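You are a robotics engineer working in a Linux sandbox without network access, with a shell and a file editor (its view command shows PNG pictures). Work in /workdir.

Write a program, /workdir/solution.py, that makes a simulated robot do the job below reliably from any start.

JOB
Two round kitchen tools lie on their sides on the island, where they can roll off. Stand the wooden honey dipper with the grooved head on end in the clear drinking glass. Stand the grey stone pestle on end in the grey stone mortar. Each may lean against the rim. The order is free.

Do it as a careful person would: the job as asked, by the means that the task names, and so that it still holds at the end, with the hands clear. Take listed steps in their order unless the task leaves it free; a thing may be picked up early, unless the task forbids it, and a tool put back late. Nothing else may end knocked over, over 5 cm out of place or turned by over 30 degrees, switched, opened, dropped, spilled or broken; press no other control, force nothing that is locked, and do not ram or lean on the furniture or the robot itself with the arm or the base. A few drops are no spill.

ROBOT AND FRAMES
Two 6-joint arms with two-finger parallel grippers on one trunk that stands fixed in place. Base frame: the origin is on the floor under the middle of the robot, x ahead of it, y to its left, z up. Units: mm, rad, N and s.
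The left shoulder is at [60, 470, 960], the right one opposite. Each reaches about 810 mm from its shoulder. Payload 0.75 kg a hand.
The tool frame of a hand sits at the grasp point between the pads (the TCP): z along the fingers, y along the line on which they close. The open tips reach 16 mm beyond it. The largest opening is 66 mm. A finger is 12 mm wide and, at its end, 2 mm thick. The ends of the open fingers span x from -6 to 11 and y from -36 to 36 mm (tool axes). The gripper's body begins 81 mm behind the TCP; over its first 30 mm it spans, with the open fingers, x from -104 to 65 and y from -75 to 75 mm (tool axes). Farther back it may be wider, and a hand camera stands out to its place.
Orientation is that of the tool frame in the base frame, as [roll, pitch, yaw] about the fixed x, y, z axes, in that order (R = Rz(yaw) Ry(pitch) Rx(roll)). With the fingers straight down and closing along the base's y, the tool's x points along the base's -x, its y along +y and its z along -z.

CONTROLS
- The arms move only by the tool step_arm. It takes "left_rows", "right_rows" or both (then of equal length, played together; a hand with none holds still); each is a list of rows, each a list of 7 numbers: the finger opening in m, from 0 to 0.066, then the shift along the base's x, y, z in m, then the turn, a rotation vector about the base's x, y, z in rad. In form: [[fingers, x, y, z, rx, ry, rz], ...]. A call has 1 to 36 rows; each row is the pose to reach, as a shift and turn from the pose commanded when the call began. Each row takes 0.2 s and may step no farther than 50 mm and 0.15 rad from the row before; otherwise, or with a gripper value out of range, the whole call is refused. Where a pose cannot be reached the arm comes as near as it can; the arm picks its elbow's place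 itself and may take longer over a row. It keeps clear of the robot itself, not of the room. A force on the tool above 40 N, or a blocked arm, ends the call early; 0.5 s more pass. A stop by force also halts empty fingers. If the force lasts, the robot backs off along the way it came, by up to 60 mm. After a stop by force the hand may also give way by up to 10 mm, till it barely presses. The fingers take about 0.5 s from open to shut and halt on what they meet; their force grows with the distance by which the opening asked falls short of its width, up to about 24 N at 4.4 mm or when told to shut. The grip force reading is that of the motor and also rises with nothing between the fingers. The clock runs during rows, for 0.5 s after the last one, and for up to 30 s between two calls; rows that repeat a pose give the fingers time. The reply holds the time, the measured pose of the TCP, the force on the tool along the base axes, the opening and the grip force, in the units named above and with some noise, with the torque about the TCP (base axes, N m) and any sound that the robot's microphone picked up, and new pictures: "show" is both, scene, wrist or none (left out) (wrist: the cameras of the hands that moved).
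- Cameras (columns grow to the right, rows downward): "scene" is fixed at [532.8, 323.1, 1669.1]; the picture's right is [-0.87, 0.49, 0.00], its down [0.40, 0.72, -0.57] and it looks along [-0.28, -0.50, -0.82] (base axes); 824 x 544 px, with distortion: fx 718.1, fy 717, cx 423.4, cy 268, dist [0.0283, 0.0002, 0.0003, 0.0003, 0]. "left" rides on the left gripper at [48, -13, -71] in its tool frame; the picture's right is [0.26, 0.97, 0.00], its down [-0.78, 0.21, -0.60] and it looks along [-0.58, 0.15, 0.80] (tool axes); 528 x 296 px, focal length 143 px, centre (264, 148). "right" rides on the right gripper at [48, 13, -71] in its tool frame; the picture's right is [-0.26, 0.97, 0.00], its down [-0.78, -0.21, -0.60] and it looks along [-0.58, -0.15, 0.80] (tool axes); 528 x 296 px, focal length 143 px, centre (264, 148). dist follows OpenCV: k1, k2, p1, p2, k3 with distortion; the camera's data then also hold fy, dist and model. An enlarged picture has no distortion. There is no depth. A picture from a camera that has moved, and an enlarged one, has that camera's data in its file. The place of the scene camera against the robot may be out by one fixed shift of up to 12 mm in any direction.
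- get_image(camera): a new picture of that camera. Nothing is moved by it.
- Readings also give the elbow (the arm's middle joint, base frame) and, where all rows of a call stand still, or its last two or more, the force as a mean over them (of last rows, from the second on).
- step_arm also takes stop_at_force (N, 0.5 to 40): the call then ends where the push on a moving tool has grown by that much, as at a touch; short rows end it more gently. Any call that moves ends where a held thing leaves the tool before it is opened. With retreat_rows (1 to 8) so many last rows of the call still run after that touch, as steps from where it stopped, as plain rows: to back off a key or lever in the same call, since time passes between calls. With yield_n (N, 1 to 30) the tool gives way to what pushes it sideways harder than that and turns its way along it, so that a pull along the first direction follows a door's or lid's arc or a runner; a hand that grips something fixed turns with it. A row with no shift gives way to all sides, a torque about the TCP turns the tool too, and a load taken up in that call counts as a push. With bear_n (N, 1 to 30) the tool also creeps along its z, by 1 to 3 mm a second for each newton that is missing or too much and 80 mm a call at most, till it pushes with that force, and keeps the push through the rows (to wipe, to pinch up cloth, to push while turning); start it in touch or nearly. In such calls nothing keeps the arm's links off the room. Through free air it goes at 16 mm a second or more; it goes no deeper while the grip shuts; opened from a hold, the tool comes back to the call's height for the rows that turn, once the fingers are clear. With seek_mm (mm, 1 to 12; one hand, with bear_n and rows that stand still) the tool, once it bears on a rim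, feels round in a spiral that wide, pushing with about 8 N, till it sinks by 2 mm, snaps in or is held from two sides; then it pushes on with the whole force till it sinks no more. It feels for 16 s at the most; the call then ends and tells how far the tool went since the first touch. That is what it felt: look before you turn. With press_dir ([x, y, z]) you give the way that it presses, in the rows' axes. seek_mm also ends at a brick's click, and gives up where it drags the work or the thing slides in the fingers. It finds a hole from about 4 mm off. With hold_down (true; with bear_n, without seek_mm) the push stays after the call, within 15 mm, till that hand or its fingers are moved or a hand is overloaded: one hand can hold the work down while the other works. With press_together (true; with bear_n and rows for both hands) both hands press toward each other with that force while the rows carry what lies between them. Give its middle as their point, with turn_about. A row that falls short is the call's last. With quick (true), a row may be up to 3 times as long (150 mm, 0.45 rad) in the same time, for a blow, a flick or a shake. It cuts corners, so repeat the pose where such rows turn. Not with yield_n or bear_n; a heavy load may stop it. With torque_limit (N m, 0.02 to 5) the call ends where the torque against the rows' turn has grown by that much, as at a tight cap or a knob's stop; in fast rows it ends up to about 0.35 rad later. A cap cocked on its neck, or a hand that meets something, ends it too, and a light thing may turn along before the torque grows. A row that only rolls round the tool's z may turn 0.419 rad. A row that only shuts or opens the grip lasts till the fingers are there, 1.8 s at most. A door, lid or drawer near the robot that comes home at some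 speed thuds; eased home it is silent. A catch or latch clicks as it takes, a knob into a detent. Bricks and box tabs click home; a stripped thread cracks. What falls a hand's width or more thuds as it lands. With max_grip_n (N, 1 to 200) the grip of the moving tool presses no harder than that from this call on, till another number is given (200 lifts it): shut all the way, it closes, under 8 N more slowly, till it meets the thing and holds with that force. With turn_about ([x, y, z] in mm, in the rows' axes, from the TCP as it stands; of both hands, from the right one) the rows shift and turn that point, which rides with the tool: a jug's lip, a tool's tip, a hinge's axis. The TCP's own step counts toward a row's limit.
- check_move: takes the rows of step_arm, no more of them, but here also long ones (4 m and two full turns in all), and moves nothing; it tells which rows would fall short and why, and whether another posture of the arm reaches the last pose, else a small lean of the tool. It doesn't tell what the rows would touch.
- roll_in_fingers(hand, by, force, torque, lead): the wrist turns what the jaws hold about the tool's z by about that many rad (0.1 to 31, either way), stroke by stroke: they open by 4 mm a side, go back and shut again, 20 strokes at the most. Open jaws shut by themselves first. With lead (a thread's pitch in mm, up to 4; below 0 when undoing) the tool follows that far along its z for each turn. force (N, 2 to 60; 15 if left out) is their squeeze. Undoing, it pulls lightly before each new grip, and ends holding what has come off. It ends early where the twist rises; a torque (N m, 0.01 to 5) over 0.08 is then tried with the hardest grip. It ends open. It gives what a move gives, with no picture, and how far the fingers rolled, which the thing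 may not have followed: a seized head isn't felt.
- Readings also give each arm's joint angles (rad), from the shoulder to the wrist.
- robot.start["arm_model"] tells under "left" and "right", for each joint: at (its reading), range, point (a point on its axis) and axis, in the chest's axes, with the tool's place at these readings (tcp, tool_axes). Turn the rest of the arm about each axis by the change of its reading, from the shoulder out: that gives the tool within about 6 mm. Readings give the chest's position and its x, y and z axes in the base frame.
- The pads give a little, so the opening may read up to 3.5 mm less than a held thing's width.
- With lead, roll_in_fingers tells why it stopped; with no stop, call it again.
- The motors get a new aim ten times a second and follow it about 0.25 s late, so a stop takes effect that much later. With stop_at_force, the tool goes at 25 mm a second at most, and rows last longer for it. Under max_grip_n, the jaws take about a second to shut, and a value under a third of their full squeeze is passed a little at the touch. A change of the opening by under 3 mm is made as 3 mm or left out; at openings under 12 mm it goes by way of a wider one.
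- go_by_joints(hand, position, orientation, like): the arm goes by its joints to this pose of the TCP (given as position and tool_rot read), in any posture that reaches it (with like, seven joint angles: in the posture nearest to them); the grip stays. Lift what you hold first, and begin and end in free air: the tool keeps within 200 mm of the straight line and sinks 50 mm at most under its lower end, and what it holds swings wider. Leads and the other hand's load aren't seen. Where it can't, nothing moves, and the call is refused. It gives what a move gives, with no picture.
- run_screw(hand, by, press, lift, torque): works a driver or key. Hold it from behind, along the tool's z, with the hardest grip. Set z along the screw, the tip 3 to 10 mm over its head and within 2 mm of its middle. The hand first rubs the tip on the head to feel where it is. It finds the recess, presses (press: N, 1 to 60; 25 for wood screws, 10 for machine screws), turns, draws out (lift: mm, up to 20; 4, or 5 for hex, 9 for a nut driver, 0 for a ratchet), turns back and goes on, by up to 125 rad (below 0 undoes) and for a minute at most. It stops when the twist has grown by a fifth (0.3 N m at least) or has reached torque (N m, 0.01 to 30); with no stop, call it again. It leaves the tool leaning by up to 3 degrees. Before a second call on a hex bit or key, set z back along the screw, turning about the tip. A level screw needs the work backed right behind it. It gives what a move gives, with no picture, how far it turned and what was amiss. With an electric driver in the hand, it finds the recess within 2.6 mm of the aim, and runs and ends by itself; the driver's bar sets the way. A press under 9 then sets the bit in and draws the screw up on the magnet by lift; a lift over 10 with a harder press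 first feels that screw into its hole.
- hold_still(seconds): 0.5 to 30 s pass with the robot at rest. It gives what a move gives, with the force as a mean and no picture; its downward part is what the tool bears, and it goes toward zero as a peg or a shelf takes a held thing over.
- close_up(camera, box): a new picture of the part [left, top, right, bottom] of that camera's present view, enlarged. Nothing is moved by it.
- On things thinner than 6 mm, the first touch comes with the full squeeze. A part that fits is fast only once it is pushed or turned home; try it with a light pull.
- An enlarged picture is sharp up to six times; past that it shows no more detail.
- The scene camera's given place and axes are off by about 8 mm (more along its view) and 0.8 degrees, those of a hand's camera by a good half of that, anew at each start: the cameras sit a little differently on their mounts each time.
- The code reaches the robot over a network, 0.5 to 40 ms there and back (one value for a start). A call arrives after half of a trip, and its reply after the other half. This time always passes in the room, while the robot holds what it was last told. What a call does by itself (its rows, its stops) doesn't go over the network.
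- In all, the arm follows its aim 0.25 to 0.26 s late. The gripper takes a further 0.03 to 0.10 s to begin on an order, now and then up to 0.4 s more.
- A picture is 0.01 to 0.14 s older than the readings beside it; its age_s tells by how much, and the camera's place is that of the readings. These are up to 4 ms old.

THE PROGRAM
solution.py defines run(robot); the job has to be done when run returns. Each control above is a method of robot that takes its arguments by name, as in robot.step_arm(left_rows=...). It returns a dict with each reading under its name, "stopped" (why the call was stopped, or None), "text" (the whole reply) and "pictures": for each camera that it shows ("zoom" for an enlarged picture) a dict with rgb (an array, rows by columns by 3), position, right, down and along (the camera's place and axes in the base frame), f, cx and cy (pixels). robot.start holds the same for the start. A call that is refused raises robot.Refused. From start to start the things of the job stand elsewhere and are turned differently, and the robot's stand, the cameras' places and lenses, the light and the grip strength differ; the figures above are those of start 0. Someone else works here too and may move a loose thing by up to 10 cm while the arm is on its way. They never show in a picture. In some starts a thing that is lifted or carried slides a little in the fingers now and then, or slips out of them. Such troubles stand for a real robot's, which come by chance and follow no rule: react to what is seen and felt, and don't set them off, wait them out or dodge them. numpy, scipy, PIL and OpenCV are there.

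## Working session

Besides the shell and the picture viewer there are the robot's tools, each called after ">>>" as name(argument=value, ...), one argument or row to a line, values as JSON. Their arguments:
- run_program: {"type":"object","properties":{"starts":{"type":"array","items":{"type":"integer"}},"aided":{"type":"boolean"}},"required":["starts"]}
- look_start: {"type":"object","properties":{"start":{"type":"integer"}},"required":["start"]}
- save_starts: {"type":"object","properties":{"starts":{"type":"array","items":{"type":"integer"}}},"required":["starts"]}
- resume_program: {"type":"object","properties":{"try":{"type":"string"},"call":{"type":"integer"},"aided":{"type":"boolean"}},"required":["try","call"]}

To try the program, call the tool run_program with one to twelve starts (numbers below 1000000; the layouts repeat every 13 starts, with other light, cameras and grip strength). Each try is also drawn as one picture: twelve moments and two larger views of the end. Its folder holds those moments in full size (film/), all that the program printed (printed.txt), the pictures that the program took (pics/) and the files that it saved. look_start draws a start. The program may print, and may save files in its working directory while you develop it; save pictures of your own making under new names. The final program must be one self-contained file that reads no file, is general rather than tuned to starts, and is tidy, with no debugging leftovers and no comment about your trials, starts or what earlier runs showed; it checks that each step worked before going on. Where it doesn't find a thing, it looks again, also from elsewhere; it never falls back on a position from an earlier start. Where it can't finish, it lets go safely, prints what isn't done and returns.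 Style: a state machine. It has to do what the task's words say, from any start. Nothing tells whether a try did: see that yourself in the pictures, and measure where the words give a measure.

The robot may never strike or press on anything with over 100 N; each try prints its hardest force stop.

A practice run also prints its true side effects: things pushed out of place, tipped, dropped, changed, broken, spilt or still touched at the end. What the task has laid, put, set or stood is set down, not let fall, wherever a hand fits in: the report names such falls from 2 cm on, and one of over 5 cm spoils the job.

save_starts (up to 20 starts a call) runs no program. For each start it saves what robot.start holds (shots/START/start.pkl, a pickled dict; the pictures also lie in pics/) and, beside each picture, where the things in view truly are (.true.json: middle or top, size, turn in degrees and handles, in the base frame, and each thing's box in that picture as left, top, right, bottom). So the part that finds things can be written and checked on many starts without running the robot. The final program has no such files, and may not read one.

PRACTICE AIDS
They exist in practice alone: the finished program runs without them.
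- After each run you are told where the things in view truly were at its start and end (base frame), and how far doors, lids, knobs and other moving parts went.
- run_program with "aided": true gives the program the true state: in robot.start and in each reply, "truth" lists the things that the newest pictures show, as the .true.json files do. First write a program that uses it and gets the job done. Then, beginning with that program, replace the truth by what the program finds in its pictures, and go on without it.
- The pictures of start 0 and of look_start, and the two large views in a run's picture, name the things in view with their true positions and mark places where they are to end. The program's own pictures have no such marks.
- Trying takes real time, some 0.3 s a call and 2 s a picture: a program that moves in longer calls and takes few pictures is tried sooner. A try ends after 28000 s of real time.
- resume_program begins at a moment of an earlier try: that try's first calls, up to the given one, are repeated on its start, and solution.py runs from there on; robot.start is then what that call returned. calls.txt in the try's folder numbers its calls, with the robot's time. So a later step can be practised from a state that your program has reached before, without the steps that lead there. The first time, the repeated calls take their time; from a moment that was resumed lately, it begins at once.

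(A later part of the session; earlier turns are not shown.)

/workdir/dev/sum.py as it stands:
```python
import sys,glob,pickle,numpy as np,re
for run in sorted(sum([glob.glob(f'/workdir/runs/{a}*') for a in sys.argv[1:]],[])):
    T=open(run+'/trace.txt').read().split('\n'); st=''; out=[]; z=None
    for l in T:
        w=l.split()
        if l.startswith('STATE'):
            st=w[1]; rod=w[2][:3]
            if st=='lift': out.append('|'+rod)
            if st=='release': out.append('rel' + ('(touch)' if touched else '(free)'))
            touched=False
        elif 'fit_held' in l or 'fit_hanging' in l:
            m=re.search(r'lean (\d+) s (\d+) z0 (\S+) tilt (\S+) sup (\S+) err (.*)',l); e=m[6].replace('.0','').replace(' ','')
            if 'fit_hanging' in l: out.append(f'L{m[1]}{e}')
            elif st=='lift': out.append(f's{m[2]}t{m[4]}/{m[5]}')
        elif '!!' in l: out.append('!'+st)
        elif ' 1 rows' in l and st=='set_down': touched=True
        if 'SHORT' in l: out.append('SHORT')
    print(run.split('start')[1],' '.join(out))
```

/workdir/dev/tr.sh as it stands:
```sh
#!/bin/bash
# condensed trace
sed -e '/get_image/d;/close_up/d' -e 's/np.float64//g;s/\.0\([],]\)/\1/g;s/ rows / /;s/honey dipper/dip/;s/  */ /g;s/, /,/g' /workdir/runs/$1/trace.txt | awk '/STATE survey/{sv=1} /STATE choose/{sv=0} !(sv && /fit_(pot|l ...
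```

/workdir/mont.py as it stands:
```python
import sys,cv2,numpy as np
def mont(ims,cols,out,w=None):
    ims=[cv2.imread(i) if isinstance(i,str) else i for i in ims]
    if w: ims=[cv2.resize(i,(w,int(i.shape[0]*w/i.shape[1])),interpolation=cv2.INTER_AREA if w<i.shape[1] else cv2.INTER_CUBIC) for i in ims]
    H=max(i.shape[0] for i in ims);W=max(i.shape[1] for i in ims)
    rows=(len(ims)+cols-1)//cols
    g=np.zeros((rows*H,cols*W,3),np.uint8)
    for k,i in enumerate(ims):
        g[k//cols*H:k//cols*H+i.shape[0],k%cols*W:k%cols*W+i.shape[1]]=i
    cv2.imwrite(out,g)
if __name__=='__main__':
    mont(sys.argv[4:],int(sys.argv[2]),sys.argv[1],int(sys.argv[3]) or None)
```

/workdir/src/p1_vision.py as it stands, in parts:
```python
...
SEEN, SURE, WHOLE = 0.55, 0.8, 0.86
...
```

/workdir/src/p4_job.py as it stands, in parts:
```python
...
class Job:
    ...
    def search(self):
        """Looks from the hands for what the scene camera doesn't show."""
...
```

```bash
cd /workdir; dev/tr.sh 015_start61 135 | awk '/STATE approach dip/{n++} n>=1' | grep -v "^ [0-9]* t .* 3 \[" | grep -v "resid\|STATE choose\|STATE recover\|fit_standing" | head -60
```

```text
STATE approach dip Grip(hand='left',side=1,s=122,tilt=0.17,gap=48,roll=(0.3),skew=(0.0),draw=(35.0)) bias [0,-10,0]
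 58 t 94.2 l 28 [48,122,-432,-171] -> [397,24.1,1001.9] F [-11.8,15.5,-4.1] op 48.0 
 fit 24 fit_lying dip [406,-35,908] yaw -126 lean 94 sup 0.94 err [0,11,-4]
STATE survey dip bias [0,-10,0]
 61 t 101.7 l 28 [66,-125,430,150] -> [276.9,448.9,1180.1] F [9.8,-1.4,7.4] op 66.0 
 fit 28 fit_lying dip [394,-54,908] yaw -124 lean 94 sup 0.8 err [-12,-8,-4]
 fit 30 fit_lying dip [394,-54,908] yaw -124 lean 94 sup 0.8 err [-12,-8,-4]
STATE approach dip Grip(hand='left',side=1,s=122,tilt=0.17,gap=48,roll=(0.3),skew=(0.0),draw=(35.0)) bias [14,8,0]
 69 t 112.7 l 27 [48,138,-413,-174] -> [408.1,40.9,1000.8] F [-11.1,12.3,-2.7] op 48.0 
 fit 34 fit_lying dip [401,-36,908] yaw -125 lean 94 sup 0.92 err [-5,10,-4]
STATE aim dip bias [9,7,0]
 71 t 114.8 l 6 [48,26,-27,-49] -> [431,12.3,949.6] F [-14.7,13.8,-1.6] op 48.0 
 fit 35 fit_lying dip [403,-40,908] yaw -125 lean 94 sup 0.92 err [-3,6,-4]
STATE grasp dip bias [10,3,0]
 73 t 116.0 l 2 [48,2,-4,-5] -> [433.6,9.8,944.9] F [-12.8,16.1,-3] op 48.0 
 74 t 117.1 l 2 [48,-2,0,-15] -> [435,8.6,933.1] F [2.6,-3.8,5] op 48.0 
 80 t 123.4 l 1 [48,0,0,8] -> [434.4,8.8,918.3] F [-9.6,10.8,2.5] op 47.7 
 81 t 124.1 l 1 [48,0,0,7] -> [432.8,10.7,918.8] F [-11.9,15.6,-3.4] op 48.0 
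 82 t 124.8 l 1 [48,0,0,2] -> [433.1,10.4,920.7] F [-12.3,15,-3.6] op 48.0 
 83 t 125.9 l 2 [14,0,0,0] -> [432.9,10.5,920.7] F [-10.5,12.5,-2.6] op 14.1 
 85 t 128.5 l 4 [0,0,0,0] -> [433,11,912.3] F [-1,1.7,13.3] op 7.5 
STATE lift dip bias [10,3,0]
 87 t 132.4 l 10 [0,40,28,73] -> [471.9,35.7,1000.7] F [12.4,-12.6,7.1] op 0.0 l; the commanded pose is now the measured one 
 !! Setback('stopped in row 9 (left hand): the held thing left the tool; the commanded pose is now the measured one')
 88 t 133.5 l 2 [48,0,0,0] -> [471.7,35.8,1001.6] F [-10.3,9.8,-6.4] op 48.3 
STATE survey dip bias [10,3,0]
 90 t 140.9 l 29 [66,-200,417,152] -> [277,449.9,1180.2] F [9.1,-2.6,6.9] op 66.0 
 fit 40 fit_lying dip [454,-1,908] yaw -120 lean 94 sup 0.8 err [-5,5,-3]
 fit 42 fit_lying dip [455,-0,908] yaw -120 lean 94 sup 0.8 err [-4,6,-3]
 fit 45 fit_lying dip [454,-1,908] yaw -120 lean 94 sup 0.8 err [-5,5,-3]
STATE approach dip Grip(hand='left',side=-1,s=114,tilt=0.17,gap=48,roll=(-0.3),skew=(0.0),draw=(35.0)) bias [10,3,0]
 99 t 153.9 l 32 [48,172,-390,-174] -> [443.2,63.1,1002.9] F [-14,14.6,-6.2] op 48.0 
 fit 46 fit_lying dip [454,7,908] yaw -120 lean 94 sup 0.95 err [-5,13,-3]
STATE aim dip bias [10,11,0]
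 101 t 156.1 l 6 [48,31,-15,-50] -> [471.4,48.4,951] F [-14.8,14.6,-1.6] op 48.0 
 fit 47 fit_lying dip [454,7,908] yaw -120 lean 94 sup 0.95 err [-5,13,-3]
STATE grasp dip bias [10,10,0]
 103 t 157.3 l 2 [48,-3,-3,-8] -> [472,45,947.8] F [3.7,-1.4,5.6] op 48.0 
 104 t 158.2 l 2 [48,0,1,-14] -> [472.1,45.7,933.6] F [2.3,-0.5,5.2] op 48.0 
 109 t 163.3 l 1 [48,0,0,6] -> [472.7,45.2,919.8] F [-6,7.5,5.1] op 48.3 
 110 t 164.1 l 1 [48,0,0,7] -> [471.3,46.2,920] F [-15.2,15.5,-2.8] op 48.0 
 111 t 164.8 l 1 [48,0,0,2] -> [470.9,46.4,920.7] F [-12.9,13.5,-3.8] op 48.0 
 112 t 165.5 l 1 [48,0,0,2] -> [470.5,46.9,921.3] F [-11,10.5,-3.7] op 48.0 
 113 t 166.2 l 1 [48,0,0,2] -> [470.1,47.1,921.3] F [-9,10.2,-5.1] op 48.0 
 114 t 166.9 l 1 [48,0,0,2] -> [470.8,46.3,925.2] F [-10.1,11.2,-4.6] op 48.0 
 115 t 168.0 l 2 [14,0,0,0] -> [470.8,46.3,925.3] F [-0.9,0,-0.7] op 14.1 
 118 t 171.8 l 4 [0,0,0,0] -> [473.3,45.3,919.3] F [3,-2.1,14.3] op 0.0 
 !! Setback('the fingers missed the handle of the dip')
 119 t 172.9 l 2 [48,0,0,0] -> [476.2,44.4,919.6] F [6.8,-5.5,10.5] op 45.6 
STATE survey dip bias [10,10,0]
 120 t 175.2 l 9 [48,1,-1,108] -> [469.9,47.4,1007.9] F [-18.6,18.4,-9.3] op 47.4 
 121 t 182.1 l 32 [66,-198,404,167] -> [278.6,448.1,1180.1] F [8.6,-2.7,7.9] op 65.4 
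STATE search dip bias [10,10,0]
 130 t 191.3 l 15 [66,75,-224,-76] -> [346.8,228.4,1103.7] F [-10,9.6,-6] op 65.4 
 132 t 199.1 l 16 [66,-75,223,71] -> [278.1,449.1,1175.4] F [9.3,-1.6,7.3] op 65.4 
 133 t 202.8 r 16 [66,73,228,-94] -> [347.3,-227.7,1103.3] F [-12.3,-11.4,-8.9] op 66.0 
 135 t 210.5 r 16 [66,-75,-224,72] -> [280,-449.2,1173.8] F [11.8,2.4,9.7] op 66.0 
```

```bash
cd /workdir && grep -n "fit_lying honey\|^STATE \(survey\|search\|choose\)" runs/015_start61/trace.txt | tail -22 | sed 's/\.0\b//g' | cut -c1-120; cd runs/015_start61; ls fit04[6-9]* fit05* | head -20 | tr '\n' ' '; python ../../mont.py ../../m.png 4 380 fit040* fit047* $(ls pics/*zoom*.png | tail -12 | sed -n '1p;4p') $(ls pics/*scene.png | tail -2) $(ls pics/*left.png | tail -2)
```

```text
185:  fit 47 fit_lying honey dipper [454, 7, 908] yaw -120 lean 94  sup 0.95 err [-5, 13, -3]
207:STATE survey honey dipper  bias [10, 10, 0]
220:  fit 52 fit_lying honey dipper [497, 18, 908] yaw -103 lean 94  sup 0.48 err [7, 37, -2]
221:  fit 53 fit_lying honey dipper [502, 36, 908] yaw 72 lean 94  sup 0.42 err [12, 55, -2]
223:  fit 54 fit_lying honey dipper [360, 270, 908] yaw 90 lean 94  sup 0 err [-130, 289, -2]
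224:  fit 55 fit_lying honey dipper [360, 270, 908] yaw -90 lean 94  sup 0 err [-130, 289, -2]
226:  fit 56 fit_lying honey dipper [360, 332, 908] yaw 90 lean 94  sup 0 err [-130, 351, -2]
227:  fit 57 fit_lying honey dipper [360, 332, 908] yaw -90 lean 94  sup 0 err [-130, 351, -2]
228:STATE search honey dipper  bias [10, 10, 0]
231:  fit 58 fit_lying honey dipper [730, -94, 908] yaw -45 lean 94  sup 0 err [240, -75, -2]
232:  fit 59 fit_lying honey dipper [730, -94, 908] yaw 135 lean 94  sup 0 err [240, -75, -2]
233:  fit 60 fit_lying honey dipper [315, 50, 908] yaw 89 lean 94  sup 0.38 err [-175, 69, -2]
234:  fit 61 fit_lying honey dipper [315, 52, 908] yaw -92 lean 94  sup 0.38 err [-175, 71, -2]
235:  fit 62 fit_lying honey dipper [468, -62, 908] yaw 82 lean 94  sup 0 err [-22, -43, -2]
236:  fit 63 fit_lying honey dipper [468, -62, 908] yaw -98 lean 94  sup 0 err [-22, -43, -2]
240:  fit 64 fit_lying honey dipper [814, -435, 908] yaw 24 lean 94  sup 0.55 err [324, -416, -2]
241:  fit 65 fit_lying honey dipper [809, -435, 908] yaw -159 lean 94  sup 0.46 err [319, -416, -2]
242:  fit 66 fit_lying honey dipper [795, -266, 908] yaw -95 lean 94  sup 0.45 err [305, -247, -2]
243:  fit 67 fit_lying honey dipper [793, -267, 908] yaw 98 lean 94  sup 0.48 err [303, -248, -2]
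244:  fit 68 fit_lying honey dipper [488, 62, 908] yaw -98 lean 94  sup 0 err [-2, 81, -2]
245:  fit 69 fit_lying honey dipper [488, 62, 908] yaw 83 lean 94  sup 0 err [-2, 81, -2]
247:STATE choose honey dipper  bias [10, 10, 0]
fit046_lying.jpg fit047_lying.jpg fit048_pot.jpg fit049_pot.jpg fit050_standing.jpg fit051_standing.jpg fit052_lying.jpg fit053_lying.jpg fit054_lying.jpg fit055_lying.jpg fit056_lying.jpg fit057_lying.jpg fit058_lying.jpg fit059_lying.jpg 
```

View /workdir/m.png

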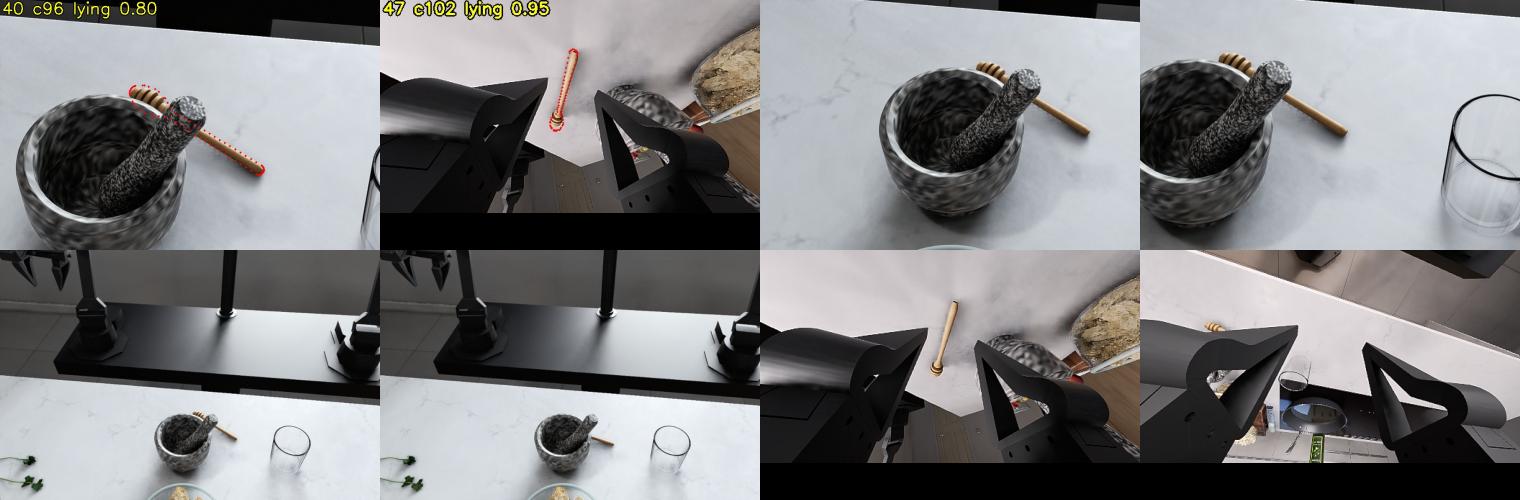

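```bash
cd /workdir
F='grep -v "^ [0-9]* t .* [123] \[" | grep -v "resid\|STATE choose\|STATE recover\|fit_standing\|fit_lying"'
dev/tr.sh 015_start60 130 | awk '/STATE approach dip/{n++} n>=1' | eval $F | awk '/approach|fit_held|lay_down/' | head; echo; dev/tr.sh 015_start64 120 | eval $F | awk '/STATE approach dip/{exit} {print}' | grep -v "STATE \(aim\|grasp\|survey\)" | head -50
```

```text
STATE approach dip Grip(hand='left',side=1,s=114,tilt=-0.15,gap=48,roll=(0.0),skew=(0.0),draw=(35.0)) bias [0,-3,0]
 fit 25 fit_held dip [396,71,1000] yaw 115 lean 95 s 102 z0 10 tilt -12 sup 0.91 err [-2,0,-5]
STATE lay_down dip bias [-1,-3,0]
STATE approach dip Grip(hand='left',side=1,s=114,tilt=-0.15,gap=48,roll=(0.0),skew=(0.0),draw=(35.0)) bias [-1,-3,0]
 fit 34 fit_held dip [394,69,1004] yaw 115 lean 95 s 107 z0 11 tilt -12 sup 0.91 err [-1,1,-5]
 fit 35 fit_held dip [461,199,1104] yaw 134 lean 17 s 107 z0 9 tilt -12 sup 0.84 err [1,0,-2]
 fit 38 fit_held dip [462,197,1003] yaw 135 lean 19 s 105 z0 9 tilt -13 sup 0.92 err [2,0,-1]

 1 t 5.2 l 23 [66,-2,365,36] -> [280.3,451.8,1176.7] F [10.9,-2.3,10.3] op 65.9 
 2 t 8.5 r 14 [66,-53,-193,62] -> [280.7,-450.5,1173.9] F [11.2,3.4,9.7] op 65.9 
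STATE approach pestle Grip(hand='right',side=1,s=100,tilt=0.34,gap=66,roll=(0.0),skew=(0.0),draw=(0.0)) bias [0,0,0]
 8 t 22.6 r 33 [66,19,118,-153] -> [295.3,-335.1,1019.4] F [12.7,2.5,6.4] op 65.9 
 10 t 30.0 r 33 [66,-7,-115,145] -> [285.3,-448,1167.1] F [-10.8,-1.9,-12.9] op 65.9 
STATE approach pestle Grip(hand='right',side=1,s=100,tilt=0.34,gap=66,roll=(0.0),skew=(0.0),draw=(0.0)) bias [8,20,0]
 16 t 43.8 r 33 [66,18,133,-139] -> [306.1,-316.3,1025.1] F [11.8,3,5.9] op 65.9 
 18 t 45.9 r 6 [66,0,4,-84] -> [305.9,-313.8,948.4] F [1.5,-0.9,8.1] op 65.9 
 30 t 56.9 r 4 [0,0,0,0] -> [306.8,-319.3,923.9] F [2.8,2.1,-3.3] op 26.4 
STATE lift pestle bias [11,17,0]
 32 t 60.6 r 10 [0,44,1,84] -> [350.1,-316.7,1024.4] F [-12.8,-4,-10.6] op 26.2 
 fit 15 fit_held pestle [371,-291,1023] yaw 53 lean 87 s 105 z0 1 tilt 21 sup 0.93 err [2,1,5]
STATE carry pestle bias [11,17,0]
 34 t 68.6 r 36 [0,124,69,103] -> [478.3,-247.2,1123.9] F [-17.5,-4.4,-13.3] op 26.2 
 35 t 73.9 r 24 [0,68,25,5] -> [546.9,-221.6,1127.6] F [-23.2,-5.7,-13.5] op 26.2 
STATE line_up pestle bias [11,17,0]
 fit 16 fit_held pestle [539,-239,1100] yaw -113 lean 29 s 106 z0 -2 tilt 16 sup 0.93 err [-5,-8,8]
 fit 17 fit_pot mortar [530,-252,990] sup 0.82 err [1,2]
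 hangoff [7,20,0] 17.0
 fit 18 fit_hanging pestle [548,-219,1100] yaw -104 lean 29 s 96 z0 16 tilt 16 sup 0.93 err [4,12,8]
 38 t 76.8 r 6 [0,-19,-19,16] -> [536.2,-238.9,1126.8] F [21.5,5.7,3.5] op 26.2 
 fit 19 fit_held pestle [528,-251,1096] yaw -122 lean 21 s 107 z0 -2 tilt 18 sup 0.91 err [-4,-8,8]
 fit 20 fit_pot mortar [530,-251,990] sup 0.85 err [1,3]
 hangoff [5,19,-1] 17.0
 fit 21 fit_hanging pestle [536,-234,1095] yaw -110 lean 22 s 101 z0 17 tilt 16 sup 0.94 err [4,10,7]
STATE lower pestle bias [11,17,0]
 42 t 80.3 r 5 [0,1,1,-31] -> [536.7,-239.8,1084] F [7.3,0.8,2.7] op 26.2 
 43 t 81.8 r 5 [0,-1,4,-26] -> [534.7,-237.1,1063.9] F [2.4,-2.3,3.7] op 26.2 
 fit 22 fit_held pestle [527,-250,1035] yaw -120 lean 23 s 105 z0 -1 tilt 16 sup 0.9 err [-1,-9,10]
 fit 23 fit_pot mortar [530,-252,990] sup 0.86 err [1,2]
 hangoff [4,26,5] 21.0
 fit 24 fit_hanging pestle [533,-225,1040] yaw -107 lean 22 s 90 z0 19 tilt 16 sup 0.94 err [5,16,15]
 !! Setback("the pestle didn't go into the mortar")
STATE back_off pestle bias [11,17,0]
 46 t 84.5 r 5 [0,-5,-1,75] -> [536.8,-236.2,1111.2] F [0.9,-0.6,-11.8] op 26.2 
STATE carry pestle bias [11,17,0]
 47 t 87.4 r 12 [0,11,17,2] -> [541.1,-221.6,1137.4] F [-4.5,-2.3,-1.5] op 26.2 
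STATE line_up pestle bias [11,17,0]
 fit 25 fit_held pestle [536,-235,1106] yaw -108 lean 21 s 107 z0 -2 tilt 16 sup 0.92 err [-4,-9,7]
 fit 26 fit_pot mortar [530,-252,990] sup 0.85 err [1,2]
 hangoff [4,12,-9] 13.0
 fit 27 fit_hanging pestle [542,-223,1097] yaw -94 lean 20 s 111 z0 13 tilt 17 sup 0.92 err [2,3,-2]
STATE lower pestle bias [11,17,0]
 51 t 91.2 r 5 [0,-1,-0,-30] -> [529.7,-232.5,1091.7] F [23,5.5,1.3] op 26.2 
 52 t 92.7 r 5 [0,5,1,-43] -> [528.1,-232.9,1070.3] F [1.9,-0.1,4.6] op 26.2 
 fit 28 fit_held pestle [523,-246,1040] yaw -109 lean 21 s 106 z0 -1 tilt 16 sup 0.92 err [-1,-9,9]
 fit 29 fit_pot mortar [530,-252,990] sup 0.87 err [1,2]
 hangoff [3,24,2] 20.0
 fit 30 fit_hanging pestle [528,-223,1042] yaw -95 lean 22 s 95 z0 19 tilt 16 sup 0.94 err [4,14,11]
 !! Setback("the pestle didn't go into the mortar")
```

```bash
cd /workdir && dev/tr.sh 015_start65 120 | grep -B12 -A3 "not under" | cut -c1-110; python - <<'E'
import glob,re,numpy as np,collections
d=collections.defaultdict(list);h=[]
for run in glob.glob('runs/015*'):
    for l in open(run+'/trace.txt'):
        if l.startswith('STATE'): st=l.split()[1]
        elif 'resid' in l: d[st].append(eval(l[8:])[2])
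        elif 'hangoff' in l: h.append(float(l.split()[-1]))
for k,v in d.items(): print(k,len(v),np.sort(v)[[0,1,len(v)//2,-3,-2,-1]])
print(np.sort(h)[::-1][:12])
E
```

```text
 101 t 168.8 r 3 [0,-5,-5,1] -> [553.8,-199.1,1111.3] F [16.1,6.9,-0.7] op 26.1 
 resid [0,1,-2]
 102 t 170.3 r 5 [0,4,1,-51] -> [551.2,-200.2,1079.1] F [2.6,1.6,3.7] op 26.1 
 resid [-3,-1,-0]
 103 t 171.6 r 4 [0,3,1,-24] -> [553.5,-200.2,1057.8] F [-0.1,0.4,4.3] op 26.1 
 resid [-0,-1,2]
 fit 41 fit_held pestle [540,-208,1024] yaw -148 lean 21 s 110 z0 -1 tilt 17 sup 0.93 err [-6,-12,5]
 fit 42 fit_pot mortar [527,-203,990] sup 0.38 err [-8,11]
 fit 43 fit_pot mortar [527,-203,990] sup 0.4 err [-8,11]
 fit 44 fit_pot mortar [491,-212,990] sup 0.52 err [-44,2]
 fit 45 fit_pot mortar [428,-177,990] sup 0.48 err [-107,37]
 fit 46 fit_pot mortar [561,-220,990] sup 0.31 err [26,-6]
 !! Setback('the mortar is not under the hand')
STATE recover pestle bias [0,5,0]
STATE back_off pestle bias [0,5,0]
 111 t 175.0 r 6 [0,-5,-2,89] -> [556.4,-199.5,1118.8] F [2,0.3,-10.9] op 26.1 
grasp 31 [-2. -2. -0.  3.  4.  5.]
lower 55 [-7. -5. -0.  5.  6.  6.]
set_down 19 [-5. -5. -2.  1.  5. 11.]
[28. 28. 28. 27. 23. 23. 23. 21. 20. 19. 19. 18.]
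```

```bash
cd /workdir
python - <<'E'
import glob,re,numpy as np,collections
R=collections.defaultdict(list)
for run in sorted(glob.glob('runs/01[2-5]*')):
    lift=None
    for l in open(run+'/trace.txt'):
        w=l.split()
        if l.startswith('STATE'): st=w[1]
        elif 'fit_held' in l:
            m=re.search(r'sup (\S+) err (.*)',l); e=eval(m[2])
            if float(m[1])>.86:
                if st=='lift': lift=e[2]
                elif st=='lower': R[w[3]].append((lift if lift is not None else np.nan,*e))
for k,v in R.items():
    v=np.array(v); print(k,len(v),'mean',np.nanmean(v,0).round(1),'sd',np.nanstd(v,0).round(1)); print(' z',v[:,3].astype(int).tolist()); print(' lift z',v[:,0].tolist())
E
python dev/sum.py 015 | cut -c1-330
```

```text
pestle 20 mean [ 4.7 -3.6 -6.9  1.3] sd [5.4 4.5 8.1 7.6]
 z [6, -1, 4, 3, -13, 7, 4, -12, -9, 8, -1, -13, -3, -2, 6, 10, 9, 11, 5, 7]
 lift z [6.0, nan, 6.0, 8.0, nan, 7.0, -3.0, -4.0, nan, 4.0, 5.0, -5.0, 3.0, -1.0, 13.0, 5.0, 5.0, 5.0, 13.0, 13.0]
honey 16 mean [-1.6 -2.1 -1.2 -0.2] sd [3.8 2.4 6.2 6.8]
 z [-9, 6, -9, 11, 8, -2, 6, -7, -2, -6, -2, 6, -1, 2, 7, -12]
 lift z [2.0, 6.0, 0.0, 2.0, -0.0, -4.0, -5.0, 3.0, -4.0, 0.0, -8.0, -4.0, -5.0, -4.0, -6.0, 1.0]
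22 |pes s113t44/0.88 L19[-9,-7,-1] L21[-11,-5,1] rel(touch) |hon s127t6/0.91 L17[-0,-1,1] L19[-3,7,0] rel(touch)
24 |pes s95t-11/0.94 L17[3,5,1] L17[-2,5,-3] rel(touch) |hon s117t17/0.92 L17[4,1,11] L18[3,-0,10] rel(touch)
60 |pes s110t26/0.91 L35[-1,1,1] L17[-3,3,-4] L13[0,2,-6] rel(touch) |hon s102t-12/0.91 !carry !carry !carry |hon s107t-12/0.91 L16[1,2,6] L16[3,2,5] rel(touch)
61 |pes s109t20/0.91 L25[-7,-7,3] L26[-8,-5,3] rel(touch) |hon !lift !grasp
62 |pes s115t30/0.88 L19[3,-3,8] L15[4,-2,11] rel(touch) |hon s120t6/0.92 L21[0,-13,4] L20[1,-11,3] rel(touch)
63 |pes s99t0/0.94 L21[9,11,15] L22[9,12,16] L21[7,10,13] rel(touch) !grasp !recover !grasp !recover !grasp !recover !grasp !recover !grasp !recover !grasp !recover !grasp !grasp !recover !grasp !recover !grasp !recover |hon s126t17/0.92 L17[3,6,13] L17[2,6,11] rel(touch)
64 |pes s105t21/0.93 L29[4,12,8] L22[4,10,7] L22[5,16,15] !lower L20[2,3,-2] L22[4,14,11] !lower L22[5,12,9] L21[3,8,5] L22[5,13,11] rel(touch) |hon !lift |hon s129t15/0.91 L19[1,2,4] L19[3,3,9] rel(touch)
65 |pes !lift |pes !lift |pes s114t21/0.91 L33[3,-0,10] L21[5,-2,10] !lower L20[4,-2,12] L20[4,-1,11] rel(touch) |hon s126t15/0.91 L16[-0,10,2] L16[-1,11,-0] rel(touch)
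```

```bash
cd /workdir && python - <<'E'
import glob,re,numpy as np,collections
R=collections.defaultdict(list)
for run in sorted(glob.glob('runs/01[45]*')):
    z=None
    for l in open(run+'/trace.txt'):
        w=l.split()
        if l.startswith('STATE'):
            st=w[1]
            if st=='release': 
                L=np.radians(lean); floor=924+18.3+58*np.cos(L) if name=='pestle' else 911+6.5+63.5*np.cos(L)
                R[name].append((z0-z)-(true-floor)); 
                if len(R[name]) in(3,6): print(run[-2:],name,'expected contact %.1f'%(z0-true+floor),steps)
            steps=[]
        elif '->' in l and 'rows' in l: z=eval(re.search(r'-> (\[.*?\])',l)[1])[2]; steps.append((z,eval(re.search(r'F (\[.*?\])',l)[1])[2]))
        elif 'fit_hanging' in l:
            name=w[3]; c=eval(re.search(r'(\[.*?\]) yaw',l)[1]); e=eval(re.search(r'err (.*)',l)[1]); true=c[2]-e[2]; z0=z; lean=float(re.search(r'lean (\d+)',l)[1])
for k,v in R.items(): print(k,np.round(v,0))
E
```

```text
40 pestle expected contact 1031.3 [(1050.7, -7.6), (1047.8, 2.9), (1043.7, 4.4), (1037.5, 3.4), (1034.2, 4.1), (1031.4, 7.9), (1030.9, 9.4), (1031.1, -0.7)]
40 honey expected contact 1041.3 [(1061.3, -1.9), (1060.5, -2.6), (1059.2, 5.5), (1053.7, 6.2), (1049.4, 5.1), (1045.2, 6.2), (1043.1, 9.5), (1042.9, 10.3), (1041.9, 1.9)]
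24 pestle expected contact 1008.5 [(1031.6, -2.5), (1027.7, 4.0), (1023.1, 3.8), (1021.1, 4.8), (1016.2, 4.8), (1011.4, 5.0), (1007.9, 7.1), (1007.9, 11.0), (1007.9, 4.5)]
24 honey expected contact 1034.8 [(1045.1, -2.1), (1042.8, 5.9), (1038.3, 6.3), (1036.3, 8.7), (1036.0, 9.4), (1035.5, 0.4)]
pestle [-18. -15.   0.  -8.   0.   1.   2.  -2.  -2.   1.   0.   3.]
honey [-18.  -2.  -1.  -3.  -2.  -1.  -1.   3.  -0.  -1.   0.]
```

```bash
cd /workdir && python - <<'E'
import glob,re,numpy as np,collections
for run in sorted(glob.glob('runs/01[45]*')):
    z=None
    for l in open(run+'/trace.txt'):
        w=l.split()
        if l.startswith('STATE'):
            st=w[1]
            if st=='release': 
                L=np.radians(lean); floor=924+18.3+58*np.cos(L) if name=='pestle' else 911+6.5+63.5*np.cos(L)
                d=(z0-z)-(true-floor)
                if d<-6: print(run[5:],name,'expected contact %.1f'%(z0-true+floor),'err',e,'from',z0,steps)
            steps=[]
        elif '->' in l and 'rows' in l: z=eval(re.search(r'-> (\[.*?\])',l)[1])[2]; steps.append((z,eval(re.search(r'F (\[.*?\])',l)[1])[2]))
        elif 'fit_hanging' in l:
            name=w[3]; c=eval(re.search(r'(\[.*?\]) yaw',l)[1]); e=eval(re.search(r'err (.*)',l)[1]); true=c[2]-e[2]; z0=z; lean=float(re.search(r'lean (\d+)',l)[1])
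E
```

```text
014_start22 pestle expected contact 1025.5 err [-7.0, -1.0, -12.0] from 1066.9 [(1053.3, -3.8), (1046.7, 0.3), (1044.4, 1.0), (1044.3, 2.4), (1043.2, -4.5)]
014_start22 honey expected contact 989.8 err [-2.0, 46.0, -42.0] from 1072.6 [(1069.7, 12.7), (1069.4, 18.7), (1062.1, 24.6), (1057.1, 23.9), (1007.5, 5.5)]
014_start27 pestle expected contact 1023.9 err [-0.0, -2.0, -9.0] from 1061.9 [(1048.0, -7.9), (1043.2, -0.6), (1041.3, 0.4), (1039.9, 0.5), (1039.0, -4.0)]
014_start53 pestle expected contact 1022.8 err [3.0, 7.0, 1.0] from 1053.9 [(1035.8, -7.6), (1033.8, -1.2), (1032.6, 4.9), (1030.4, -3.5)]
```

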